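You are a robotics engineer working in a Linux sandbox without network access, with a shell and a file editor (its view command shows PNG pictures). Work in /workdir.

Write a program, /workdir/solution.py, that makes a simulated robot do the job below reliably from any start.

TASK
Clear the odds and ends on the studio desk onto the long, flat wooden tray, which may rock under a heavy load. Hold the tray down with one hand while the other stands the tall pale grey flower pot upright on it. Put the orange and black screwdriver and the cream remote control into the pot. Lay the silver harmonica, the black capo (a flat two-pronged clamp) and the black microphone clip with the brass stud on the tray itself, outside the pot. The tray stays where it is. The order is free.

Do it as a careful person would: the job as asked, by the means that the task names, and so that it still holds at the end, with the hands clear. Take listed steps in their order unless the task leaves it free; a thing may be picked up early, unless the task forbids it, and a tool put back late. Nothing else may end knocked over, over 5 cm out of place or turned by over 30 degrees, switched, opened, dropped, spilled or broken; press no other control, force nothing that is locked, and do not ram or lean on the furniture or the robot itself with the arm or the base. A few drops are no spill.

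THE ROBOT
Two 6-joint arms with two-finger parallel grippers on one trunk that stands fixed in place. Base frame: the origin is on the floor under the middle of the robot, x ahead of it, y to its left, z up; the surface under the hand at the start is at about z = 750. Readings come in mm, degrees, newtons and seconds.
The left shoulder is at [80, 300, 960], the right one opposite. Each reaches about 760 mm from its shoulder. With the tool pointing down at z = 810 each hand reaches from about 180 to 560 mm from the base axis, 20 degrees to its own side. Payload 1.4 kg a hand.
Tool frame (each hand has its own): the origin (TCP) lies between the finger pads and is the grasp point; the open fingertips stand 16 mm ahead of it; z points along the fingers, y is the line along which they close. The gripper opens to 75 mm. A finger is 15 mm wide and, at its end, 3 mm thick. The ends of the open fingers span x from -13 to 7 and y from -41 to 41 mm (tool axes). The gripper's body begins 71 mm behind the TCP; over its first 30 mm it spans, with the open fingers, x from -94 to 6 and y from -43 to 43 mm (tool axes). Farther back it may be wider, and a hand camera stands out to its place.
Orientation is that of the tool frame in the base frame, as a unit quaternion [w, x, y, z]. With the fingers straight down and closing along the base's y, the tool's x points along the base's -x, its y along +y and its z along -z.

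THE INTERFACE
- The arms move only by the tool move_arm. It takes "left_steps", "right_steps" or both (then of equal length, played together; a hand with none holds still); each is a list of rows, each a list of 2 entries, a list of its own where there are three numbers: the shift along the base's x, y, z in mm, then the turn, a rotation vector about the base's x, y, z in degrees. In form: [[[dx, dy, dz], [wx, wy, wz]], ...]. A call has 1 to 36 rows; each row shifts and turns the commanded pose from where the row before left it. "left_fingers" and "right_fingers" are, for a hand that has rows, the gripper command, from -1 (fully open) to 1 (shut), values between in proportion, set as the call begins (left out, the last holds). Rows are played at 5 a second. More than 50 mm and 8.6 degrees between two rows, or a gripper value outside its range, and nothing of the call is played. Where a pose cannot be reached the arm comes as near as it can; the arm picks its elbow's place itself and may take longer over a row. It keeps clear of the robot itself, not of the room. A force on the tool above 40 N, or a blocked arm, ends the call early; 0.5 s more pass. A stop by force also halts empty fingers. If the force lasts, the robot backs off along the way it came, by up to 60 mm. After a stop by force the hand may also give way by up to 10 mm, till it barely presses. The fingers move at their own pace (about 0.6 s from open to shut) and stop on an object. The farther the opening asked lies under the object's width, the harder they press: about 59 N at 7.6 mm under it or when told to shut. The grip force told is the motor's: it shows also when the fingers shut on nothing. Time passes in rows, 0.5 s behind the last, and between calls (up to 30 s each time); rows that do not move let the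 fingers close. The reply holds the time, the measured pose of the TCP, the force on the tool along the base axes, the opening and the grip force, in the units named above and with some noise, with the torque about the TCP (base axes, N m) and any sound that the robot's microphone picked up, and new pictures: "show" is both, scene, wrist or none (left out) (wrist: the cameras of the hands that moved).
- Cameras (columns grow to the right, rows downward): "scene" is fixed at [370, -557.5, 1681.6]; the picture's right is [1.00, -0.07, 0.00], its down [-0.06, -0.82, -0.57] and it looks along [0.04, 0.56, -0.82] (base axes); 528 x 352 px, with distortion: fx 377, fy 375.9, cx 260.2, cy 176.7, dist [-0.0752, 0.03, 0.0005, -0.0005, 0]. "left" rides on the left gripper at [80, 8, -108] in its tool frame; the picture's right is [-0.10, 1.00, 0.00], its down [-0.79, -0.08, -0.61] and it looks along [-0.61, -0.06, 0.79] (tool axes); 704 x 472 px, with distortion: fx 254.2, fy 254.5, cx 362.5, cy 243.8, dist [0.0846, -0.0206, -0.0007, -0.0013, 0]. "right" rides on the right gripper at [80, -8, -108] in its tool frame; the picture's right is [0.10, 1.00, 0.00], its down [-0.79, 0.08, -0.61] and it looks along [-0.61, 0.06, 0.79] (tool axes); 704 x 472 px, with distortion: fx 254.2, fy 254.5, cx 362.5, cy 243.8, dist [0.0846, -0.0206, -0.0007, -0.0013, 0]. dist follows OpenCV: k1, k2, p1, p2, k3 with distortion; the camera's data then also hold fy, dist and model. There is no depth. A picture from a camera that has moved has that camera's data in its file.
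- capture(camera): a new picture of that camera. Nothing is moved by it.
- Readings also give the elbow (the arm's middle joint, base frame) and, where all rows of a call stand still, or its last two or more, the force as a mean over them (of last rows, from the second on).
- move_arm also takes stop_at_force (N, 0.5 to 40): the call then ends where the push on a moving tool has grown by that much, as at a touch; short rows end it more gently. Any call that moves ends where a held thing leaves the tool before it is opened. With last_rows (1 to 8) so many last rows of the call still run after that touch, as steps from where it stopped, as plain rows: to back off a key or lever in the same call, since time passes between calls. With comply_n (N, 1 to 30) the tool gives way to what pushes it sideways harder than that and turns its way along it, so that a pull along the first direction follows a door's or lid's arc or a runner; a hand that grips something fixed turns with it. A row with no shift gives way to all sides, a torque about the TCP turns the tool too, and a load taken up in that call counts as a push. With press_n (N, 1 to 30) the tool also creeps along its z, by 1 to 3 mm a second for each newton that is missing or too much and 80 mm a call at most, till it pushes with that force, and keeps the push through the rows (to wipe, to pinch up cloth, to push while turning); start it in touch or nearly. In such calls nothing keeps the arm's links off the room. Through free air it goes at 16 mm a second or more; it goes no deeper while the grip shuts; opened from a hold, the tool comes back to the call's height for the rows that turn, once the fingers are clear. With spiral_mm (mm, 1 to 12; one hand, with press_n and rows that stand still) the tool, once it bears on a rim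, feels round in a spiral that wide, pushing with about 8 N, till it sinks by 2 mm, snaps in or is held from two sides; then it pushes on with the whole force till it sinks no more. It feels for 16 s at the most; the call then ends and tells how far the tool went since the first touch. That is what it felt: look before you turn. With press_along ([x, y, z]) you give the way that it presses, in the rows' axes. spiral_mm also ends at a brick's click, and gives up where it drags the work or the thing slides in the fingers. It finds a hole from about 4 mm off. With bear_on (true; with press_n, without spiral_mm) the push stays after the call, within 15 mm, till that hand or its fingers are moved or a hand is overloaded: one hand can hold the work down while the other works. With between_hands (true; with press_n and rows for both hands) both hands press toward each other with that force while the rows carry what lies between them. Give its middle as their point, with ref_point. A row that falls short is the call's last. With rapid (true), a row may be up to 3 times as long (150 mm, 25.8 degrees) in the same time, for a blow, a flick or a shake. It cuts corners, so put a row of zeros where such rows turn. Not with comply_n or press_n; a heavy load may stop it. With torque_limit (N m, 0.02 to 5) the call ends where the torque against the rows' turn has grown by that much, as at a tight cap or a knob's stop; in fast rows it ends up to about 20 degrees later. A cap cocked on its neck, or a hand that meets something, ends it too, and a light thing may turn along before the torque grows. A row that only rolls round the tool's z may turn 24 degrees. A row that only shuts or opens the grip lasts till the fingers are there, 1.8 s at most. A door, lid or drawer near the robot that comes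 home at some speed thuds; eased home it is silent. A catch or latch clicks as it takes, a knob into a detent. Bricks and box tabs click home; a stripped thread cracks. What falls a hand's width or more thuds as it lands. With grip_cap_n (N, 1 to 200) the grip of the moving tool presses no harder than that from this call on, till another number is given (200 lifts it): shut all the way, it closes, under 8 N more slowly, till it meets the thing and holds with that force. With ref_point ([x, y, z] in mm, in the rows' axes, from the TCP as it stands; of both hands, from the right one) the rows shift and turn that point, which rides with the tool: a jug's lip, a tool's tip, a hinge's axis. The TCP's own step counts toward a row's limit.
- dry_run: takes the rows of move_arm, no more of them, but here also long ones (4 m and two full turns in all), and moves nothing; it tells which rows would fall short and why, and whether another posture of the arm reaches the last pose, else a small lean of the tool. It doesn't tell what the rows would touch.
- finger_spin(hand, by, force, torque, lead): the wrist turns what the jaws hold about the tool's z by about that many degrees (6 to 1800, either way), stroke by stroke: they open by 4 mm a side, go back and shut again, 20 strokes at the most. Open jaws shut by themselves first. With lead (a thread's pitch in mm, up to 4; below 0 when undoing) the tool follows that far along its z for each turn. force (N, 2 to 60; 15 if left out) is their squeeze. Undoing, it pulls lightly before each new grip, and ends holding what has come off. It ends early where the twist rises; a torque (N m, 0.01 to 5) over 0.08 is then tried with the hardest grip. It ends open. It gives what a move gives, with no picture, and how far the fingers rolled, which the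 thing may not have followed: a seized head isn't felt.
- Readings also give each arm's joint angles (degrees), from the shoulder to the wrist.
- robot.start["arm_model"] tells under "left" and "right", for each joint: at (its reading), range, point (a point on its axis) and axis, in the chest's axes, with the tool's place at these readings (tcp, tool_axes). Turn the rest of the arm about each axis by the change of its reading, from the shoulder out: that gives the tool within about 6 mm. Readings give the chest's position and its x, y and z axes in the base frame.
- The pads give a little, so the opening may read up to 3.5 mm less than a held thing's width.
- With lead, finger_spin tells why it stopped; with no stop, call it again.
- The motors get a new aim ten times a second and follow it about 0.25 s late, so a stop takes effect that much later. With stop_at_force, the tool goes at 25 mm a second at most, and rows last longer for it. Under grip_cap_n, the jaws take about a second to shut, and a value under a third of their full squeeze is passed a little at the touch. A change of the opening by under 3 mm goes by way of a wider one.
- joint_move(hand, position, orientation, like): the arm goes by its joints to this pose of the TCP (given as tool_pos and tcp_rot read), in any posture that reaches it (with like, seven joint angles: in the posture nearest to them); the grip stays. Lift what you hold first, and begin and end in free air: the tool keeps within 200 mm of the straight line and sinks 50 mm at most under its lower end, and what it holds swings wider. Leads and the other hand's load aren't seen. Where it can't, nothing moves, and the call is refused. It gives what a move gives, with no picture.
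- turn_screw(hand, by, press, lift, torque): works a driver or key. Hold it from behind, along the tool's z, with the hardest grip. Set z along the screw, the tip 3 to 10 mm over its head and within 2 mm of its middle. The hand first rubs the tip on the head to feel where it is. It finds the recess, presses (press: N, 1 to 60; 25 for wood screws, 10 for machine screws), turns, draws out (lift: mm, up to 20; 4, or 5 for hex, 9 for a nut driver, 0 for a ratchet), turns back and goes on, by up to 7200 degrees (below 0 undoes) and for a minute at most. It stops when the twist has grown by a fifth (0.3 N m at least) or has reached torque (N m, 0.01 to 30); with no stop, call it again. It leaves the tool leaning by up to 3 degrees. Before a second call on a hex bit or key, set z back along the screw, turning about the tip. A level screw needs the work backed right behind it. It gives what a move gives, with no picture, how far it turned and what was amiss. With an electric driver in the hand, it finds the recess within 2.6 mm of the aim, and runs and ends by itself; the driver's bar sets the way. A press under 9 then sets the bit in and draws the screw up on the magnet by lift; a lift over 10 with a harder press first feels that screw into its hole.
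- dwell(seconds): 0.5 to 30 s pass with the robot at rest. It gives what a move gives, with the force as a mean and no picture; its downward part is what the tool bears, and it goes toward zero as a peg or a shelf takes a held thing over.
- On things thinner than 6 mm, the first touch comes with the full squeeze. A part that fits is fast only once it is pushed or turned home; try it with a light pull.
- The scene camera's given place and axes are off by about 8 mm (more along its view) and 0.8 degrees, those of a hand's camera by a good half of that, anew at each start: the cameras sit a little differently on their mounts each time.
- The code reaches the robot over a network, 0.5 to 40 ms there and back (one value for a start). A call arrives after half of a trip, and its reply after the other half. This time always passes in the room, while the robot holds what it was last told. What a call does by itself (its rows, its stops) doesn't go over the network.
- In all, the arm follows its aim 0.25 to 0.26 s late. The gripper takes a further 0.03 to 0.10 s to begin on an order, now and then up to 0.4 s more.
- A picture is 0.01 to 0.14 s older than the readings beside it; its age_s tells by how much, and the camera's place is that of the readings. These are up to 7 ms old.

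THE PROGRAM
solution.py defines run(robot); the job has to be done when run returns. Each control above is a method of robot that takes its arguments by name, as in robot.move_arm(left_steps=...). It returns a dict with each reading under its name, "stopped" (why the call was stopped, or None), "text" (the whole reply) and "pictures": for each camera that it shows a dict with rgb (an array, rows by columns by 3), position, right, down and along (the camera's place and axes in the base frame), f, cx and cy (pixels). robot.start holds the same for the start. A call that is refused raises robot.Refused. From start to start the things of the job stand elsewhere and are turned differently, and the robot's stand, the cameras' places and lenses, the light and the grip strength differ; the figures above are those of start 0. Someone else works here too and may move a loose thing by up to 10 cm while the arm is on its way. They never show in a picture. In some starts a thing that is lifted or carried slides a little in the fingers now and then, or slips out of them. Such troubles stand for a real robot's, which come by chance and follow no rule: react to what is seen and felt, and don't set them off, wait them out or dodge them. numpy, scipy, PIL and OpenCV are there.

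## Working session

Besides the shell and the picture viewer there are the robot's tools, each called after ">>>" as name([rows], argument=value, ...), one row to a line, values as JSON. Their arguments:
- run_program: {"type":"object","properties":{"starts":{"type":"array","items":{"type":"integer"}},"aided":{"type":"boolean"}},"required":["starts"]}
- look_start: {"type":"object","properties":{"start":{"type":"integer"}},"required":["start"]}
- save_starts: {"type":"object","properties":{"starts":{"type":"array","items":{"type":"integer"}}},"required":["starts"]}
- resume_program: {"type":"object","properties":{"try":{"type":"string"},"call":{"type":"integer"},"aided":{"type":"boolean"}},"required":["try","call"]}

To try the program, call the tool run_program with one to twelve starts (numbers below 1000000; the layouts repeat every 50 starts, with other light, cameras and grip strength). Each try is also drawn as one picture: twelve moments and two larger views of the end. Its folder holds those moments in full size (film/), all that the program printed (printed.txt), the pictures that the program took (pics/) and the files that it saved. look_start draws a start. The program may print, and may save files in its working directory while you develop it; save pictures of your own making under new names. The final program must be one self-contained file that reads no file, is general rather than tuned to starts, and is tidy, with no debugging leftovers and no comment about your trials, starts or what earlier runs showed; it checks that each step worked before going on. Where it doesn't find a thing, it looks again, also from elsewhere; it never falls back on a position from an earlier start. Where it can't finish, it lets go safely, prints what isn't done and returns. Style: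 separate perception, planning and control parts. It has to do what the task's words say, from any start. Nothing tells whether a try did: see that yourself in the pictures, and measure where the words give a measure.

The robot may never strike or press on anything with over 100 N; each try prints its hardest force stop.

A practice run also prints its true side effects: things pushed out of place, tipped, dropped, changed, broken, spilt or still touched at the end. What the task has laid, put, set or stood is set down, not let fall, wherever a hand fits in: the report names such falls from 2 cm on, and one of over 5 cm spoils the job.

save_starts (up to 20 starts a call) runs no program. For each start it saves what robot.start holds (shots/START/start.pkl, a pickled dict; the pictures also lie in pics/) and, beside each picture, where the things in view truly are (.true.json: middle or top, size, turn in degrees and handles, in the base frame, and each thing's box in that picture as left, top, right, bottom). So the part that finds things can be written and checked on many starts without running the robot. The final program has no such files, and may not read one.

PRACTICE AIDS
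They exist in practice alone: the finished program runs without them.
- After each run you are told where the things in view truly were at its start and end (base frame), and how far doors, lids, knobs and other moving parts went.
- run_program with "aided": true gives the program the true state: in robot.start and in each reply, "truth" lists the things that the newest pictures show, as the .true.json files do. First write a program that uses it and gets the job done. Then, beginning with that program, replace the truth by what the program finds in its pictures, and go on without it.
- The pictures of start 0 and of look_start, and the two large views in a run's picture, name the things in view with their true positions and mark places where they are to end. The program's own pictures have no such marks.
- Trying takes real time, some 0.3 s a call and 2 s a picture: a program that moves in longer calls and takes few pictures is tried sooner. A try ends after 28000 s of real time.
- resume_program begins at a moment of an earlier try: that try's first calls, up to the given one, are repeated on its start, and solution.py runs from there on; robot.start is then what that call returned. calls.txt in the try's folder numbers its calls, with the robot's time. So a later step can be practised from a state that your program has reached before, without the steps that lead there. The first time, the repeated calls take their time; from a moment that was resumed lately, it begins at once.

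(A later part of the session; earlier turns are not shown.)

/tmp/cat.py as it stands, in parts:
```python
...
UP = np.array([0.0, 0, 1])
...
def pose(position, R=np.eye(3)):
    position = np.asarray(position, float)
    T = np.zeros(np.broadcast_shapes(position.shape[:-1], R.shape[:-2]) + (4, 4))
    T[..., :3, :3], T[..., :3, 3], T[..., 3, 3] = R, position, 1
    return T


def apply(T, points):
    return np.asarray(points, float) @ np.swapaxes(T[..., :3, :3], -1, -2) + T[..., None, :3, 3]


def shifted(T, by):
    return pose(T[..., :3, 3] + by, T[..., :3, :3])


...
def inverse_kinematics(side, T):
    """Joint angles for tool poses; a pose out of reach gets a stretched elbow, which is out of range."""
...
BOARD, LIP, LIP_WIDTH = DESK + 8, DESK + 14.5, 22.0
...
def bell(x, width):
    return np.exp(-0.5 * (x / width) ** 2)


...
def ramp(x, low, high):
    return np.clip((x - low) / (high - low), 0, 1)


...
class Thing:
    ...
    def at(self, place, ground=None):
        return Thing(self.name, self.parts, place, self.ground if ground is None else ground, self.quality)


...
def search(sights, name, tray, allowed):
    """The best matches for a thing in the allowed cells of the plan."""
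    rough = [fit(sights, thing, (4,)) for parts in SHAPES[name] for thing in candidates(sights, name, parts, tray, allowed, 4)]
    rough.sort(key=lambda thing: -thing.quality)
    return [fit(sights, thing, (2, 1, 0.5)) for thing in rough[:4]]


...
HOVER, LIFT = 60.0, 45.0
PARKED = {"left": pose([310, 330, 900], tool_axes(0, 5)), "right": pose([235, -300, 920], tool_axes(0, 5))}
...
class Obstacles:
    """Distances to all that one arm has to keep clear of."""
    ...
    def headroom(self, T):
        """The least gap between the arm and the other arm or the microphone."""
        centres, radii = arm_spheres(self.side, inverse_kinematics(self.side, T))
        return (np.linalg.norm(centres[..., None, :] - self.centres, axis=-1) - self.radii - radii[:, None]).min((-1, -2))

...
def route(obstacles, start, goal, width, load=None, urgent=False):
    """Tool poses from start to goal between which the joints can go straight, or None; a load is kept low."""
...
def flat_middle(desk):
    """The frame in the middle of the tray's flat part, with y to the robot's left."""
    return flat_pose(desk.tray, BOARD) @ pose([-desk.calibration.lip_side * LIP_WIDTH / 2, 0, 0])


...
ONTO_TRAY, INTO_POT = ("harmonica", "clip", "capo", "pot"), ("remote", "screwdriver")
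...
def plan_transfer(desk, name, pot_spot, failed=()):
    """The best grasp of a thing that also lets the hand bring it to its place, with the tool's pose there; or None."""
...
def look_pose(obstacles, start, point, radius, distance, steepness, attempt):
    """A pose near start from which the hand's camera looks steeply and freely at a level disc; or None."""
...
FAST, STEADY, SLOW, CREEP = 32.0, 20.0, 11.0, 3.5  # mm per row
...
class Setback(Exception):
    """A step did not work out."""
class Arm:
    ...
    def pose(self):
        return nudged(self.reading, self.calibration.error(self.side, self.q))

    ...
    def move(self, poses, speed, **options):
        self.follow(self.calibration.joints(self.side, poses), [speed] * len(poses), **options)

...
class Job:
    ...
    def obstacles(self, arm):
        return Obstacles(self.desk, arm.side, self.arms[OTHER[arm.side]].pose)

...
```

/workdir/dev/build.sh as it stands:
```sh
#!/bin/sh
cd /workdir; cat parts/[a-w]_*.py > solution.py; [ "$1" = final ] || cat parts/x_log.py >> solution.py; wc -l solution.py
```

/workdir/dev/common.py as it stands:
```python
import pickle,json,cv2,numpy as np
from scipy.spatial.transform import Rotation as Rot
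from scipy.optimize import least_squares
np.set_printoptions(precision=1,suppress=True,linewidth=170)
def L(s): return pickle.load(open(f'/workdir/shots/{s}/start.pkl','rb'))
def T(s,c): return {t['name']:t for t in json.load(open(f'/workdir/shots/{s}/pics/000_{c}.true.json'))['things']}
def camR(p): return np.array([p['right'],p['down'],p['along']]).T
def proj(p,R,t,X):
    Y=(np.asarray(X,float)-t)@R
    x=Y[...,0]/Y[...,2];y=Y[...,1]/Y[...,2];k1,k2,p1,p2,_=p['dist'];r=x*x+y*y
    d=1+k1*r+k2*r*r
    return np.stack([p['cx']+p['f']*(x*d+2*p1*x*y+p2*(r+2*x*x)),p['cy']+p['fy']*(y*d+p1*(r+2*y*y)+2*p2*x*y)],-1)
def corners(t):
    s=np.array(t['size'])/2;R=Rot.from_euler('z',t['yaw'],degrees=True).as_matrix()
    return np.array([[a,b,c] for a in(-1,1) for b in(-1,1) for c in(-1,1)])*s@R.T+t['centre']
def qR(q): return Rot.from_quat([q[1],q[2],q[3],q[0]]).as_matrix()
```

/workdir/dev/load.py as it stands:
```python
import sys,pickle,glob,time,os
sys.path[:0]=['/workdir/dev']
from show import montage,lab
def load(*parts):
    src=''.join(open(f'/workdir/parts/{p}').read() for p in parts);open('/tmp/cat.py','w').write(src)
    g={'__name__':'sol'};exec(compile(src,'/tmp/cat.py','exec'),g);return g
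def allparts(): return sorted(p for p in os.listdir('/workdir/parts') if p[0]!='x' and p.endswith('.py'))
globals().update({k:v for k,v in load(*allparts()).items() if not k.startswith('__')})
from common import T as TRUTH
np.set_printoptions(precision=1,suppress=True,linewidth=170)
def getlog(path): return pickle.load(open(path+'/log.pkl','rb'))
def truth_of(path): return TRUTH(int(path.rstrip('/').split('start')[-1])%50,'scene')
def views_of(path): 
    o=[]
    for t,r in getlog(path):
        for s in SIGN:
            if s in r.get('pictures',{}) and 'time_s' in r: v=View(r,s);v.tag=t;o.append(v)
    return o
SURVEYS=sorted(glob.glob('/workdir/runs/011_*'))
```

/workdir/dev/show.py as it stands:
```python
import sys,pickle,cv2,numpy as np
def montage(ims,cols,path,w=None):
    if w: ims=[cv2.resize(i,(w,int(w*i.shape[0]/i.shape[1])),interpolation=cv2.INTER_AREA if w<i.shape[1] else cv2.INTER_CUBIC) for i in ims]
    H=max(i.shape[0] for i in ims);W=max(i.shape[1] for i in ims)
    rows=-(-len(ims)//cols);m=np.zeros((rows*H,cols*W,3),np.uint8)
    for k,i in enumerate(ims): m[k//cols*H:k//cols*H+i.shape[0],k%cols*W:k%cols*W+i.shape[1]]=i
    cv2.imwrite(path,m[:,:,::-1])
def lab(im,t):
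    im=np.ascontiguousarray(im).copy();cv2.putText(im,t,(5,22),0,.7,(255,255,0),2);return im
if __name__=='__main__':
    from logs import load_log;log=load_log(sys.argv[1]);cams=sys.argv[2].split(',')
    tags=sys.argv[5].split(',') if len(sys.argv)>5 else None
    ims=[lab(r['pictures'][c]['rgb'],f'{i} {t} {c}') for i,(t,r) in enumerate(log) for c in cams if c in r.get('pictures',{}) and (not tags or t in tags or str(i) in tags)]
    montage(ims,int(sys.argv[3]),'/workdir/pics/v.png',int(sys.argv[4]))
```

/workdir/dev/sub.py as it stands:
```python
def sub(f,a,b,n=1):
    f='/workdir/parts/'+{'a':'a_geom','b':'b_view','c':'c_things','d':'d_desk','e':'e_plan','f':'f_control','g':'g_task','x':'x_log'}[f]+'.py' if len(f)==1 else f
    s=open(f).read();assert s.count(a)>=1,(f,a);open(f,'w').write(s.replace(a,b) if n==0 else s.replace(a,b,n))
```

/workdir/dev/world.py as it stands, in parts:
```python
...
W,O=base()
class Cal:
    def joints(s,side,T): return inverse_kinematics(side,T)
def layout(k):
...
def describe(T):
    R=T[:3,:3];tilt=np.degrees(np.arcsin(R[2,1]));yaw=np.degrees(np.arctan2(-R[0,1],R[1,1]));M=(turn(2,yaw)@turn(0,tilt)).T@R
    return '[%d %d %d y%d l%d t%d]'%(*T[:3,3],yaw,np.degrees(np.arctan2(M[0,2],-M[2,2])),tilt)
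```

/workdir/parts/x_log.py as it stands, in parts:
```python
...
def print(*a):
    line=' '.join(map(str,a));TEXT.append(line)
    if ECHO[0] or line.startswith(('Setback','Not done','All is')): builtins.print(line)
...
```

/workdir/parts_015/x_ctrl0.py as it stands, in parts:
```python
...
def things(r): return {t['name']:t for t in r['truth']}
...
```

```bash
cd /workdir/dev && export OMP_NUM_THREADS=1 OPENBLAS_NUM_THREADS=1 && python - <<'EOF'
from sub import sub
sub('e','''        score -= sum(0.5 * bell(''','''        if thing.name in INTO_POT:  # it goes in deepest with its long end ahead of the fingers, on the camera's side
            score += -np.sign(x) * thing.pose[:3, 0] @ R @ [0.3, 0, 1.2]
        score -= sum(0.5 * bell(''')
sub('e','best_score > grasp.score + 1.0 * (name in INTO_POT)','best_score > grasp.score + 0.6 * (name in INTO_POT)')
EOF
cd .. && dev/build.sh && cd dev && (nohup python fake.py 1 $(seq 0 49) > /tmp/fake50.txt 2>&1 &) ; sleep 420; cut -c1-700 /tmp/fake50.txt | sed -E 's/ -110.0//g; s/skew0 //g; s/ [0-9.]+s \|/ |/g' | head -12
```

```text
1775 solution.py
0 37s harmonica left 2.8 w28 o58 [335 273 766 y-90 l0 t0] | clip left 2.2 w55 o75 [528 255 766 y-96 l0 t0] | capo left 1.3 w43 o66 skew12 [525 -39 769 y-78 l29 t4] | pot right 1.8 w9 o52 [576 -238 915 y5 l42 t0] | remote right 2.1 w34 o48 [347 -347 769 y87 l18 t-4] | screwdriver left 3.3 w32 o58 [530 174 763 y90 l-24 t0] | All is done.
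1 45s harmonica left 2.6 w28 o58 [384 204 769 y-18 l12 t-4] | clip left 2.2 w55 o75 [500 198 767 y90 l12 t0] | capo right 1.2 w9 o30 [554 -110 770 y79 l0 t-16] | pot right 1.9 w9 o52 [602 -153 915 y14 l42 t0] | remote right 3.3 w34 o60 [367 -387 767 y-100 l11 t0] | screwdriver left 3.3 w32 o58 [580 124 763 y90 l-24 t0] | All is done.
2 30s harmonica left 2.5 w28 o58 [349 308 770 y6 l5 t8] | clip left 2.6 w52 o75 [460 313 766 y-91 l0 t0] | capo left 1.3 w43 o66 skew12 [525 10 769 y-78 l29 t4] | pot right 1.8 w9 o52 [540 -57 915 y25 l42 t0] | remote right 3.7 w34 o60 [321 -335 765 y99 l-12 t0] | screwdriver left 3.3 w32 o58 [530 224 763 y90 l-24 t0] | All is done.
3 33s harmonica left 2.8 w28 o58 [385 273 766 y-90 l0 t0] | clip left 2.2 w55 o75 [500 248 767 y90 l12 t0] | capo right 1.2 w9 o30 [554 -61 770 y79 l6 t-16] | pot right 1.9 w9 o52 [596 -105 915 y20 l42 t0] | remote right 2.8 w34 o60 [387 -331 768 y-87 l6 t4] | screwdriver left 2.3 w32 o58 [578 44 775 y-93 l12 t16] | All is done.
4 33s harmonica left 2.0 w28 o58 [413 297 772 y-1 l6 t-12] | clip left 2.2 w55 o75 [550 298 767 y90 l12 t0] | capo left 0.6 w9 o30 [602 -8 771 y79 l-6 t-24] | pot right 1.4 w9 o52 [640 -57 915 y25 l48 t0] | remote right 1.9 w34 o48 [450 -292 770 y-86 l12 t8] | screwdriver left 2.9 w32 o58 [625 223 772 y90 l-17 t-16] | All is done.
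5 32s harmonica left 2.8 w28 o58 [385 273 766 y-90 l0 t0] | clip left 2.2 w55 o75 [500 248 767 y90 l12 t0] | capo right 1.2 w9 o30 [554 -61 770 y79 l6 t-16] | pot right 1.9 w9 o52 [596 -105 915 y20 l42 t0] | remote right 3.7 w34 o60 [373 -354 765 y96 l-6 t0] | screwdriver left 3.3 w32 o58 [580 174 763 y90 l-24 t0] | All is done.
7 49s harmonica left 2.8 w28 o58 [385 223 766 y-90 l0 t0] | clip left 2.0 w55 o75 [587 205 767 y48 l24 t0] | capo right 1.2 w9 o30 [555 -111 770 y79 l6 t-12] | pot right 1.9 w9 o52 [619 -302 915 y0 l42 t0] | remote right 3.4 w34 o60 [379 -341 766 y79 l6 t0] | screwdriver left 3.3 w32 o58 [580 124 763 y90 l-24 t0] | All is done.
6 62s harmonica left 2.8 w28 o58 [385 223 766 y-90 l0 t0] | clip left 2.2 w55 o75 [500 198 767 y90 l12 t0] | capo right 1.2 w9 o30 [554 -110 770 y79 l0 t-16] | pot right 1.9 w9 o52 [602 -153 915 y14 l42 t0] | remote right 2.6 w34 o60 skew-10 [372 -391 769 y-116 l-17 t8] | Setback: there is no free way for the right arm | screwdriver left 3.4 w32 o58 [573 128 765 y93 l-12 t0] | All is done.
9 35s harmonica left 2.8 w28 o58 [335 273 766 y-90 l0 t0] | clip left 2.2 w55 o75 [450 248 767 y90 l12 t0] | capo left 1.3 w43 o66 skew12 [525 -39 769 y-78 l29 t4] | pot right 1.8 w9 o52 [576 -238 915 y5 l42 t0] | remote right 3.0 w34 o60 [335 -277 767 y90 l12 t0] | screwdriver left 3.0 w32 o58 [523 71 772 y-91 l-6 t12] | All is done.
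8 56s harmonica left 2.8 w28 o58 [385 223 766 y-90 l0 t0] | clip left 2.2 w52 o75 [602 206 770 y53 l24 t-4] | capo right 1.2 w9 o30 [554 -110 770 y79 l0 t-16] | pot right 1.9 w9 o52 [602 -153 915 y14 l42 t0] | remote right 3.6 w34 o60 [358 -428 766 y-117 l-17 t4] | Setback: there is no free way for the right arm | screwdriver left 3.3 w32 o58 [580 124 763 y90 l-24 t0] | All is done.
11 24s harmonica left 2.8 w28 o58 [435 273 766 y-90 l0 t0] | clip left 2.2 w55 o75 [550 248 767 y90 l12 t0] | capo right 0.8 w9 o30 [602 -63 772 y79 l17 t-20] | pot right 1.4 w9 o52 [676 -238 915 y5 l48 t0] | remote right 2.7 w34 o60 [441 -305 770 y96 l0 t-8] | screwdriver left 3.0 w32 o58 [618 179 770 y92 l-17 t-12] | All is done.
10 44s harmonica left 1.7 w28 o44 [365 345 769 y-93 l0 t8] | clip left 2.2 w55 o75 [500 248 767 y90 l12 t0] | capo right 1.2 w9 o30 [554 -61 770 y79 l6 t-16] | pot right 1.9 w9 o52 [596 -105 915 y20 l42 t0] | remote right 2.9 w34 o60 [385 -352 767 y-90 l12 t0] | screwdriver left 3.3 w32 o58 [580 174 763 y90 l-24 t0] | All is done.
```

```bash
sleep 560; cat > /workdir/dev/fsum.py <<'EOF'
import sys,re
for l in open(sys.argv[1]):
    p=l.strip().split(' | ');k=p[0].split()[0];bad=[x[:60] for x in p if re.search('Setback|Not done|None|LIM|Error',x)]
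    low=[(m[0],float(m[1])) for m in re.findall(r'(\w+) -\d+.0 \w+ (-?[\d.]+)',l) if float(m[1])<1.0]
    if bad or low: print(k,bad[:4],low)
EOF
wc -l /tmp/fake50.txt; python /workdir/dev/fsum.py /tmp/fake50.txt
```

```text
47 /tmp/fake50.txt
4 [] [('capo', 0.6)]
6 ['Setback: there is no free way for the right arm'] []
8 ['Setback: there is no free way for the right arm'] []
11 [] [('capo', 0.8)]
12 [] [('capo', 0.8)]
16 ['Setback: there is no free way for the right arm'] []
20 ['Setback: there is no free way for the right arm'] []
21 [] [('capo', 0.8)]
25 ['Setback: there is no free way for the right arm'] []
29 [] [('capo', 0.8)]
39 [] [('capo', 0.9)]
43 ['Setback: there is no free way for the right arm'] [('capo', 0.6)]
```

```bash
cd /workdir/dev && export OMP_NUM_THREADS=1 OPENBLAS_NUM_THREADS=1 && sleep 45; python fsum.py /tmp/fake50.txt | tail -4; grep -E "^(16|20|25|43) " /tmp/fake50.txt | sed -E 's/.*(remote -[^|]*\| Set[^|]*).*/\1/'; cat > gap4.py <<'EOF'
from load import *
import world,sys
D=world.layout(int(sys.argv[1]))
for n in('harmonica','clip','capo'): D.things.pop(n)
D.things['pot']=D.things['pot'].at([*apply(flat_middle(D),[[4,-110,0]])[0,:2],0],BOARD)
g,_=plan_transfer(D,'remote',-110);ob=Obstacles(D,'right');goal=shifted(g.pose,HOVER*UP);print(world.describe(goal),inverse_kinematics('right',goal))
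start=look_pose(ob,PARKED['right'],D.things['pot'].pose[:3,3]+185*UP,73,185,25,0);print(world.describe(start),inverse_kinematics('right',start))
gaps,h,m=ob.gaps(np.stack([start,goal]),60);s=np.minimum(gaps,h)-m
for e in s: k=np.argsort(e)[:6];print(k-len(e),e[k])
for a in(start,PARKED['right']):
    t0=time.time();w=route(ob,a,goal,75,None,True);print(w is not None and [world.describe(x) for x in w],time.time()-t0)
EOF
python gap4.py 6; python gap4.py 16
```

```text
29 [] [('capo', 0.8)]
39 [] [('capo', 0.9)]
43 ['Setback: there is no free way for the right arm'] [('capo', 0.6)]
48 [] [('capo', 0.8)]
remote -110.0 right 3.5 w34 o60 skew0 [361 -436 766 y-117 l-17 t4] 23.3s | Setback: there is no free way for the right arm 
remote -110.0 right 2.6 w34 o60 skew-10 [359 -349 769 y-127 l-12 t8] 32.1s | Setback: there is no free way for the right arm 
remote -110.0 right 2.8 w34 o60 skew-10 [320 -416 769 y-114 l-17 t8] 21.5s | Setback: there is no free way for the right arm 
remote -110.0 right 3.2 w34 o60 skew-10 [416 -381 766 y-114 l-18 t4] 18.0s | Setback: there is no free way for the right arm 
[372 -391 829 y-116 l-17 t8] [-33.2  18.6 125.8  30.   71.1  82.4]
[361 -436 826 y-117 l-17 t4] [-40.7  24.9 116.6  39.   71.6  75.6]Traceback (most recent call last):
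  File "/workdir/dev/gap4.py", line 7, in <module>
    start=look_pose(ob,PARKED['right'],D.things['pot'].pose[:3,3]+185*UP,73,185,25,0);print(world.describe(start),inverse_kinematics('right',start))
  File "/tmp/cat.py", line 1254, in look_pose
    mount = obstacles.desk.calibration.mounts[side]
            ^^^^^^^^^^^^^^^^^^^^^^^^^^^^^^^^^
AttributeError: 'Cal' object has no attribute 'mounts'. Did you mean: 'joints'?
Traceback (most recent call last):
  File "/workdir/dev/gap4.py", line 7, in <module>
    start=look_pose(ob,PARKED['right'],D.things['pot'].pose[:3,3]+185*UP,73,185,25,0);print(world.describe(start),inverse_kinematics('right',start))
  File "/tmp/cat.py", line 1254, in look_pose
    mount = obstacles.desk.calibration.mounts[side]
            ^^^^^^^^^^^^^^^^^^^^^^^^^^^^^^^^^
AttributeError: 'Cal' object has no attribute 'mounts'. Did you mean: 'joints'?
```

```bash
cd /workdir/dev && export OMP_NUM_THREADS=1 OPENBLAS_NUM_THREADS=1 && sed -i 's/^class Cal:/class Cal:\n    mounts={s:View(getlog(SURVEYS[0])[0][1],s).given_mount for s in SIGN}/' world.py && python gap4.py 6; python gap4.py 16
```

```text
[372 -391 829 y-116 l-17 t8] [-33.2  18.6 125.8  30.   71.1  82.4]
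[463 -223 1032 y-98 l-20 t11] [-2.7 16.1 81.1 69.2 70.9 95.9]
[-43 -44 -39 -40 -51 -52] [66.4 67.  68.1 68.7 70.6 71.6]
[ -8  -9 -12 -10 -37 -41] [ 6.5 21.4 27.4 36.8 43.6 43.8]
['[463 -223 1032 y-98 l-20 t11]', '[456 -248 1015 y-97 l-18 t13]', '[395 -338 824 y-111 l-17 t13]', '[372 -391 829 y-116 l-17 t8]'] 1.2821040153503418
['[235 -300 920 y0 l5 t0]', '[310 -320 835 y-86 l-15 t7]', '[372 -391 829 y-116 l-17 t8]'] 0.27742815017700195
[361 -436 826 y-117 l-17 t4] [-40.7  24.9 116.6  39.   71.6  75.6]
[463 -223 1032 y-98 l-20 t11] [-2.7 16.1 81.1 69.2 70.9 95.9]
[-43 -44 -39 -40 -51 -52] [66.4 67.  68.1 68.7 70.6 71.6]
[-12  -8 -13  -9 -44 -43] [15.6 18.5 38.3 41.6 44.2 45.2]
['[463 -223 1032 y-98 l-20 t11]', '[403 -330 836 y-114 l-11 t7]', '[345 -375 827 y-104 l-14 t6]', '[361 -436 826 y-117 l-17 t4]'] 9.917338848114014
['[235 -300 920 y0 l5 t0]', '[327 -390 831 y-128 l-24 t-3]', '[361 -436 826 y-117 l-17 t4]'] 0.827458381652832
```

```bash
cd /workdir/dev && export OMP_NUM_THREADS=1 OPENBLAS_NUM_THREADS=1 && python - <<'EOF'
from sub import sub
sub('e','''        score += worth - 4 / np.clip''','''        able = np.isfinite(score)
        score[able] -= 1.5 * ramp(-np.minimum(*[obstacles.headroom(shifted(T[able], up * UP)) for up in (HOVER, 140)]), -45, 10)
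        score += worth - 4 / np.clip''')
sub('g','''        held = arm.held
        way = route(self.obstacles(arm), arm.pose, goal, max(arm.width, opening or 0), held and held.load, urgent=True)
        if way is None:
            raise Setback("there is no free way for the " + arm.side + " arm")
''','''        held, obstacles = arm.held, self.obstacles(arm)
        for stops in ([arm.pose, goal], [arm.pose, PARKED[arm.side], goal]):
            legs = [route(obstacles, a, b, max(arm.width, opening or 0), held and held.load, urgent=True) for a, b in zip(stops, stops[1:])]
            if all(leg is not None for leg in legs):
                break
        else:
            raise Setback("there is no free way for the " + arm.side + " arm")
        way = np.concatenate([leg[1:] for leg in legs])
''')
sub('g','arm.move(way[1:], FAST if','arm.move(way, FAST if')
EOF
cd .. && dev/build.sh && cd dev && python fake.py 1 6 8 16 20 25 43 > /tmp/f.txt 2>&1; python fsum.py /tmp/f.txt;  sed -E 's/^([0-9]+ [0-9]+s).*(remote -[^|]*\|).*/\1 \2/' /tmp/f.txt
```

```text
1781 solution.py
43 [] [('capo', 0.6)]
6 34s remote -110.0 right 2.9 w34 o60 skew0 [375 -386 767 y-105 l18 t0] 11.8s |
8 74s remote -110.0 right 2.1 w34 o60 skew0 [358 -428 766 y-117 l-17 t4] 22.0s |
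16 77s remote -110.0 right 2.0 w34 o60 skew0 [361 -436 766 y-117 l-17 t4] 27.5s |
20 49s remote -110.0 right 2.6 w34 o60 skew0 [389 -290 770 y62 l0 t-8] 22.5s |
25 50s remote -110.0 right 2.6 w34 o48 skew0 [340 -351 766 y75 l0 t0] 18.1s |
43 39s remote -110.0 right 2.2 w34 o48 skew0 [435 -300 769 y76 l-5 t-8] 16.1s |
```

```bash
cd /workdir/dev && export OMP_NUM_THREADS=1 OPENBLAS_NUM_THREADS=1 && python - <<'EOF'
from sub import sub
sub('e','score[able] -= 1.5 * ramp(','score[able] -= 2 * ramp(')
sub('e','@ R @ [0.3, 0, 1.2]','@ R @ [0.2, 0, 0.8]')
sub('e','fall / 50 + slant / 80','fall / 80 + slant / 100')
EOF
cd .. && dev/build.sh && cd dev && python fake.py 1 8 16  > /tmp/f.txt 2>&1; python fsum.py /tmp/f.txt;  sed -E 's/^([0-9]+ [0-9]+s).*(remote -[^|]*\|).*/\1 \2/' /tmp/f.txt; cp -r ../parts ../parts_017
```

```text
1781 solution.py
16 37s remote -110.0 right 2.5 w34 o60 skew0 [383 -390 771 y63 l5 t-8] 12.0s |
8 43s remote -110.0 right 2.4 w34 o60 skew0 [388 -367 770 y62 l0 t-8] 16.2s |
```

>>> run_program(starts=[60,86,75,58])

```text
start 60: the program ran to its end; ended at 390 s after 121 calls; force stops 0; side effects: none; picture: runs/017_start60/film.png
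truly, at the start (base frame, mm): capo middle [574.0, -48.0, 756.0], turned -90.0 degrees; keyboard tray middle [450.0, -10.0, 757.0], turned -90.0 degrees; flower pot middle [620.0, -170.0, 843.0], turned -90.0 degrees; cross screwdriver middle [580.0, 100.0, 765.0], turned -90.0 degrees; remote control middle [385.0, -315.0, 755.0], turned 0.0 degrees; harmonica middle [367.0, 341.0, 760.0], turned -93.0 degrees; microphone clip middle [500.0, 252.0, 765.0], turned -90.0 degrees; stop key middle [471.0, -323.0, 779.0], slid to -0.0 (shut 0.0, open 3.0); fifth c mini keyboard key middle [431.0, 320.0, 767.0], turned to -0.0 degrees (shut 0.0, open 3.0); fourth b mini keyboard key middle [429.0, 338.0, 767.0], turned to -0.0 degrees (shut 0.0, open 3.0); play key middle [471.0, -351.0, 779.0], slid to -0.0 (shut 0.0, open 3.0); fourth a sharp mini keyboard key middle [448.0, 347.0, 773.0], turned to -0.0 degrees (shut 0.0, open 3.0); fourth a mini keyboard key middle [426.0, 357.0, 767.0], turned to -0.0 degrees (shut 0.0, open 3.0); fourth g sharp mini keyboard key middle [449.0, 365.0, 773.0], turned to -0.0 degrees (shut 0.0, open 3.0); fourth g mini keyboard key middle [426.0, 375.0, 767.0], turned to -0.0 degrees (shut 0.0, open 3.0); record key middle [471.0, -379.0, 779.0], slid to -0.0 (shut 0.0, open 3.0)
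truly, at the end (base frame, mm): capo middle [477.0, 31.0, 764.0], turned -89.0 degrees; keyboard tray middle [450.0, -10.0, 757.0], turned -90.0 degrees; flower pot middle [471.0, -120.0, 851.0], turned -80.0 degrees; cross screwdriver middle [476.0, -117.0, 854.0], turned 132.0 degrees; remote control middle [474.0, -121.0, 791.0], turned -107.0 degrees; harmonica middle [460.0, 174.0, 768.0], turned -168.0 degrees; microphone clip middle [472.0, 111.0, 773.0], turned -89.0 degrees; fourth a mini keyboard key middle [426.0, 357.0, 767.0], turned to -0.0 degrees (shut 0.0, open 3.0); fourth b mini keyboard key middle [429.0, 338.0, 767.0], turned to -0.0 degrees (shut 0.0, open 3.0); fifth c mini keyboard key middle [431.0, 320.0, 767.0], turned to -0.0 degrees (shut 0.0, open 3.0); fourth g mini keyboard key middle [426.0, 375.0, 767.0], turned to -0.0 degrees (shut 0.0, open 3.0); fourth a sharp mini keyboard key middle [448.0, 347.0, 773.0], turned to -0.0 degrees (shut 0.0, open 3.0); fourth f mini keyboard key middle [431.0, 394.0, 767.0], turned to -0.0 degrees (shut 0.0, open 3.0); fourth g sharp mini keyboard key middle [449.0, 365.0, 773.0], turned to -0.0 degrees (shut 0.0, open 3.0); fourth e mini keyboard key middle [431.0, 409.0, 767.0], turned to -0.0 degrees (shut 0.0, open 3.0); fourth f sharp mini keyboard key middle [450.0, 383.0, 773.0], turned to -0.0 degrees (shut 0.0, open 3.0)
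truly, parts that move: stop key slides from 0 (shut) to 3 (open) mm: -0 at the start, -0 to -0 on the way, -0 at the end; fifth c mini keyboard key turns from 0 (shut) to 3 (open) degrees: -0 at the start, -0 to -0 on the way, -0 at the end; fourth b mini keyboard key turns from 0 (shut) to 3 (open) degrees: -0 at the start, -0 to -0 on the way, -0 at the end; play key slides from 0 (shut) to 3 (open) mm: -0 at the start, -0 to -0 on the way, -0 at the end; fourth a sharp mini keyboard key turns from 0 (shut) to 3 (open) degrees: -0 at the start, -0 to -0 on the way, -0 at the end; fourth a mini keyboard key turns from 0 (shut) to 3 (open) degrees: -0 at the start, -0 to -0 on the way, -0 at the end; fourth g sharp mini keyboard key turns from 0 (shut) to 3 (open) degrees: -0 at the start, -0 to -0 on the way, -0 at the end; fourth g mini keyboard key turns from 0 (shut) to 3 (open) degrees: -0 at the start, -0 to -0 on the way, -0 at the end
Setback: nothing was felt where the surface should be
Setback: nothing was felt where the surface should be
All is done.

start 86: the program ran to its end; ended at 569 s after 123 calls; force stops 0; side effects: none; picture: runs/017_start86/film.png
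truly, at the start (base frame, mm): capo middle [624.0, -98.0, 756.0], turned -90.0 degrees; keyboard tray middle [500.0, -60.0, 757.0], turned -90.0 degrees; flower pot middle [670.0, -220.0, 843.0], turned -90.0 degrees; cross screwdriver middle [630.0, 50.0, 765.0], turned -90.0 degrees; remote control middle [435.0, -365.0, 755.0], turned 0.0 degrees; harmonica middle [435.0, 219.0, 760.0], turned -90.0 degrees; microphone clip middle [640.0, 212.0, 765.0], turned 169.0 degrees; fourth a mini keyboard key middle [476.0, 307.0, 767.0], turned to -0.0 degrees (shut 0.0, open 3.0); fourth b mini keyboard key middle [479.0, 288.0, 767.0], turned to -0.0 degrees (shut 0.0, open 3.0); fourth g mini keyboard key middle [476.0, 325.0, 767.0], turned to -0.0 degrees (shut 0.0, open 3.0); fifth c mini keyboard key middle [481.0, 270.0, 767.0], turned to -0.0 degrees (shut 0.0, open 3.0); fourth a sharp mini keyboard key middle [498.0, 297.0, 773.0], turned to -0.0 degrees (shut 0.0, open 3.0); fourth f mini keyboard key middle [481.0, 344.0, 767.0], turned to -0.0 degrees (shut 0.0, open 3.0); fourth g sharp mini keyboard key middle [499.0, 315.0, 773.0], turned to -0.0 degrees (shut 0.0, open 3.0); fourth f sharp mini keyboard key middle [500.0, 333.0, 773.0], turned to -0.0 degrees (shut 0.0, open 3.0); fourth e mini keyboard key middle [481.0, 359.0, 767.0], turned to -0.0 degrees (shut 0.0, open 3.0)
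truly, at the end (base frame, mm): capo middle [521.0, -19.0, 764.0], turned -90.0 degrees; keyboard tray middle [500.0, -60.0, 757.0], turned -90.0 degrees; flower pot middle [516.0, -173.0, 851.0], turned -87.0 degrees; cross screwdriver middle [505.0, -153.0, 852.0], turned 15.0 degrees; remote control middle [460.0, -423.0, 755.0], turned -1.0 degrees; harmonica middle [504.0, 131.0, 768.0], turned 0.0 degrees; microphone clip middle [518.0, 67.0, 773.0], turned -177.0 degrees; fourth g mini keyboard key middle [476.0, 325.0, 767.0], turned to -0.0 degrees (shut 0.0, open 3.0); fourth a mini keyboard key middle [476.0, 307.0, 767.0], turned to -0.0 degrees (shut 0.0, open 3.0); fourth f mini keyboard key middle [481.0, 344.0, 767.0], turned to -0.0 degrees (shut 0.0, open 3.0); fourth b mini keyboard key middle [479.0, 288.0, 767.0], turned to -0.0 degrees (shut 0.0, open 3.0); fourth e mini keyboard key middle [481.0, 359.0, 767.0], turned to -0.0 degrees (shut 0.0, open 3.0); fourth d mini keyboard key middle [478.0, 379.0, 767.0], turned to -0.0 degrees (shut 0.0, open 3.0); fifth c mini keyboard key middle [481.0, 270.0, 767.0], turned to -0.0 degrees (shut 0.0, open 3.0); fourth g sharp mini keyboard key middle [499.0, 315.0, 773.0], turned to -0.0 degrees (shut 0.0, open 3.0); fourth f sharp mini keyboard key middle [500.0, 333.0, 773.0], turned to -0.0 degrees (shut 0.0, open 3.0)
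truly, parts that move: fourth a mini keyboard key turns from 0 (shut) to 3 (open) degrees: -0 at the start, -0 to -0 on the way, -0 at the end; fourth b mini keyboard key turns from 0 (shut) to 3 (open) degrees: -0 at the start, -0 to -0 on the way, -0 at the end; fourth g mini keyboard key turns from 0 (shut) to 3 (open) degrees: -0 at the start, -0 to -0 on the way, -0 at the end; fifth c mini keyboard key turns from 0 (shut) to 3 (open) degrees: -0 at the start, -0 to -0 on the way, -0 at the end; fourth a sharp mini keyboard key turns from 0 (shut) to 3 (open) degrees: -0 at the start, -0 to -0 on the way, -0 at the end; fourth f mini keyboard key turns from 0 (shut) to 3 (open) degrees: -0 at the start, -0 to -0 on the way, -0 at the end; fourth g sharp mini keyboard key turns from 0 (shut) to 3 (open) degrees: -0 at the start, -0 to -0 on the way, -0 at the end; fourth f sharp mini keyboard key turns from 0 (shut) to 3 (open) degrees: -0 at the start, -0 to -0 on the way, -0 at the end
Setback: the fingers did not shut on the remote
Setback: no hand can take the remote to its place
Setback: the remote is no longer where it was
Setback: the remote is no longer where it was
Setback: no hand can take the remote to its place
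Setback: the remote is no longer where it was
Setback: no hand can take the remote to its place
Setback: no hand can take the remote to its place
Not done: remote

start 75: the program ran to its end; ended at 356 s after 105 calls; force stops 0; side effects: none; picture: runs/017_start75/film.png
truly, at the start (base frame, mm): capo middle [524.0, -98.0, 756.0], turned -90.0 degrees; keyboard tray middle [400.0, -60.0, 757.0], turned -90.0 degrees; flower pot middle [570.0, -220.0, 843.0], turned -90.0 degrees; cross screwdriver middle [530.0, 50.0, 765.0], turned -90.0 degrees; remote control middle [334.0, -376.0, 755.0], turned -15.0 degrees; harmonica middle [335.0, 219.0, 760.0], turned -90.0 degrees; microphone clip middle [406.0, 204.0, 765.0], turned 99.0 degrees; fourth a sharp mini keyboard key middle [398.0, 297.0, 773.0], turned to -0.0 degrees (shut 0.0, open 3.0); fourth g sharp mini keyboard key middle [399.0, 315.0, 773.0], turned to -0.0 degrees (shut 0.0, open 3.0); fourth f sharp mini keyboard key middle [400.0, 333.0, 773.0], turned to -0.0 degrees (shut 0.0, open 3.0); fourth b mini keyboard key middle [379.0, 288.0, 767.0], turned to -0.0 degrees (shut 0.0, open 3.0); fourth a mini keyboard key middle [376.0, 307.0, 767.0], turned to -0.0 degrees (shut 0.0, open 3.0); fifth c mini keyboard key middle [381.0, 270.0, 767.0], turned to -0.0 degrees (shut 0.0, open 3.0); fourth g mini keyboard key middle [376.0, 325.0, 767.0], turned to -0.0 degrees (shut 0.0, open 3.0); fourth f mini keyboard key middle [381.0, 344.0, 767.0], turned to -0.0 degrees (shut 0.0, open 3.0); stop key middle [421.0, -373.0, 779.0], slid to -0.0 (shut 0.0, open 3.0)
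truly, at the end (base frame, mm): capo middle [399.0, -10.0, 764.0], turned -91.0 degrees; keyboard tray middle [400.0, -60.0, 757.0], turned -90.0 degrees; flower pot middle [422.0, -167.0, 851.0], turned -77.0 degrees; cross screwdriver middle [419.0, -151.0, 851.0], turned -144.0 degrees; remote control middle [424.0, -167.0, 792.0], turned 74.0 degrees; harmonica middle [402.0, 128.0, 768.0], turned 0.0 degrees; microphone clip middle [410.0, 67.0, 773.0], turned 99.0 degrees; fourth g mini keyboard key middle [376.0, 325.0, 767.0], turned to -0.0 degrees (shut 0.0, open 3.0); fourth a mini keyboard key middle [376.0, 307.0, 767.0], turned to -0.0 degrees (shut 0.0, open 3.0); fourth f mini keyboard key middle [381.0, 344.0, 767.0], turned to -0.0 degrees (shut 0.0, open 3.0); fourth e mini keyboard key middle [381.0, 359.0, 767.0], turned to -0.0 degrees (shut 0.0, open 3.0); fourth b mini keyboard key middle [379.0, 288.0, 767.0], turned to -0.0 degrees (shut 0.0, open 3.0); fourth f sharp mini keyboard key middle [400.0, 333.0, 773.0], turned to -0.0 degrees (shut 0.0, open 3.0); fourth g sharp mini keyboard key middle [399.0, 315.0, 773.0], turned to -0.0 degrees (shut 0.0, open 3.0); fourth d mini keyboard key middle [378.0, 379.0, 767.0], turned to -0.0 degrees (shut 0.0, open 3.0); fourth a sharp mini keyboard key middle [398.0, 297.0, 773.0], turned to -0.0 degrees (shut 0.0, open 3.0)
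truly, parts that move: fourth a sharp mini keyboard key turns from 0 (shut) to 3 (open) degrees: -0 at the start, -0 to -0 on the way, -0 at the end; fourth g sharp mini keyboard key turns from 0 (shut) to 3 (open) degrees: -0 at the start, -0 to -0 on the way, -0 at the end; fourth f sharp mini keyboard key turns from 0 (shut) to 3 (open) degrees: -0 at the start, -0 to -0 on the way, -0 at the end; fourth b mini keyboard key turns from 0 (shut) to 3 (open) degrees: -0 at the start, -0 to -0 on the way, -0 at the end; fourth a mini keyboard key turns from 0 (shut) to 3 (open) degrees: -0 at the start, -0 to -0 on the way, -0 at the end; fifth c mini keyboard key turns from 0 (shut) to 3 (open) degrees: -0 at the start, -0 to -0 on the way, -0 at the end; fourth g mini keyboard key turns from 0 (shut) to 3 (open) degrees: -0 at the start, -0 to -0 on the way, -0 at the end; fourth f mini keyboard key turns from 0 (shut) to 3 (open) degrees: -0 at the start, -0 to -0 on the way, -0 at the end
Setback: the fingers met something on the way down to the remote
All is done.

start 58: the program ran to its end; ended at 327 s after 98 calls; force stops 0; side effects: none; picture: runs/017_start58/film.png
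truly, at the start (base frame, mm): capo middle [574.0, -98.0, 756.0], turned -90.0 degrees; keyboard tray middle [450.0, -60.0, 757.0], turned -90.0 degrees; flower pot middle [620.0, -220.0, 843.0], turned -90.0 degrees; cross screwdriver middle [580.0, 50.0, 765.0], turned -90.0 degrees; remote control middle [379.0, -391.0, 755.0], turned 153.0 degrees; harmonica middle [385.0, 219.0, 760.0], turned -90.0 degrees; microphone clip middle [606.0, 211.0, 765.0], turned 143.0 degrees; fourth a mini keyboard key middle [426.0, 307.0, 767.0], turned to -0.0 degrees (shut 0.0, open 3.0); fourth b mini keyboard key middle [429.0, 288.0, 767.0], turned to -0.0 degrees (shut 0.0, open 3.0); fourth a sharp mini keyboard key middle [448.0, 297.0, 773.0], turned to -0.0 degrees (shut 0.0, open 3.0); fourth g mini keyboard key middle [426.0, 325.0, 767.0], turned to -0.0 degrees (shut 0.0, open 3.0); fourth g sharp mini keyboard key middle [449.0, 315.0, 773.0], turned to -0.0 degrees (shut 0.0, open 3.0); fifth c mini keyboard key middle [431.0, 270.0, 767.0], turned to -0.0 degrees (shut 0.0, open 3.0); fourth f sharp mini keyboard key middle [450.0, 333.0, 773.0], turned to -0.0 degrees (shut 0.0, open 3.0); fourth f mini keyboard key middle [431.0, 344.0, 767.0], turned to -0.0 degrees (shut 0.0, open 3.0); fourth e mini keyboard key middle [431.0, 359.0, 767.0], turned to -0.0 degrees (shut 0.0, open 3.0)
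truly, at the end (base frame, mm): capo middle [473.0, -19.0, 764.0], turned -89.0 degrees; keyboard tray middle [449.0, -60.0, 757.0], turned -90.0 degrees; flower pot middle [470.0, -166.0, 851.0], turned -75.0 degrees; cross screwdriver middle [440.0, -146.0, 863.0], turned -28.0 degrees; harmonica middle [451.0, 131.0, 768.0], turned 1.0 degrees; microphone clip middle [462.0, 67.0, 773.0], turned -173.0 degrees; fourth g mini keyboard key middle [426.0, 325.0, 767.0], turned to -0.0 degrees (shut 0.0, open 3.0); fourth a mini keyboard key middle [426.0, 307.0, 767.0], turned to -0.0 degrees (shut 0.0, open 3.0); fourth f mini keyboard key middle [431.0, 344.0, 767.0], turned to -0.0 degrees (shut 0.0, open 3.0); fourth e mini keyboard key middle [431.0, 359.0, 767.0], turned to -0.0 degrees (shut 0.0, open 3.0); fourth b mini keyboard key middle [429.0, 288.0, 767.0], turned to -0.0 degrees (shut 0.0, open 3.0); fourth d mini keyboard key middle [428.0, 379.0, 767.0], turned to -0.0 degrees (shut 0.0, open 3.0); fourth f sharp mini keyboard key middle [450.0, 333.0, 773.0], turned to -0.0 degrees (shut 0.0, open 3.0); fourth g sharp mini keyboard key middle [449.0, 315.0, 773.0], turned to -0.0 degrees (shut 0.0, open 3.0); fifth c mini keyboard key middle [431.0, 270.0, 767.0], turned to -0.0 degrees (shut 0.0, open 3.0); fourth a sharp mini keyboard key middle [448.0, 297.0, 773.0], turned to -0.0 degrees (shut 0.0, open 3.0)
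truly, parts that move: fourth a mini keyboard key turns from 0 (shut) to 3 (open) degrees: -0 at the start, -0 to -0 on the way, -0 at the end; fourth b mini keyboard key turns from 0 (shut) to 3 (open) degrees: -0 at the start, -0 to -0 on the way, -0 at the end; fourth a sharp mini keyboard key turns from 0 (shut) to 3 (open) degrees: -0 at the start, -0 to -0 on the way, -0 at the end; fourth g mini keyboard key turns from 0 (shut) to 3 (open) degrees: -0 at the start, -0 to -0 on the way, -0 at the end; fourth g sharp mini keyboard key turns from 0 (shut) to 3 (open) degrees: -0 at the start, -0 to -0 on the way, -0 at the end; fifth c mini keyboard key turns from 0 (shut) to 3 (open) degrees: -0 at the start, -0 to -0 on the way, -0 at the end; fourth f sharp mini keyboard key turns from 0 (shut) to 3 (open) degrees: -0 at the start, -0 to -0 on the way, -0 at the end; fourth f mini keyboard key turns from 0 (shut) to 3 (open) degrees: -0 at the start, -0 to -0 on the way, -0 at the end
All is done.
```

```bash
cd /workdir; ls; ls runs | tail -30; wc -l parts/*; ls runs/017_86 runs/017_86/film; cat runs/017_86/printed.txt | head -50
```

```text
cache
dev
parts
parts_015
parts_017
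pics
runs
shots
solution.py
start0
004_start5
005_start9
006_start5
007_start5
008_start5
009_start5
010_start5
011_start23
011_start36
011_start39
011_start4
011_start44
011_start9
012_start5
013_start5
014_start1
014_start3
014_start4
014_start9
015_start1
015_start10
015_start25
015_start36
015_start39
015_start44
016_start25
017_start58
017_start60
017_start75
017_start86
   120 parts/a_geom.py
   354 parts/b_view.py
   274 parts/c_things.py
   121 parts/d_desk.py
   400 parts/e_plan.py
   148 parts/f_control.py
   302 parts/g_task.py
    40 parts/x_ctrl0.py
    42 parts/x_exp1.py
    27 parts/x_exp2.py
    14 parts/x_exp3.py
    62 parts/x_log.py
  1904 totalls: cannot access 'runs/017_86': No such file or directory
ls: cannot access 'runs/017_86/film': No such file or directory
cat: runs/017_86/printed.txt: No such file or directory
```

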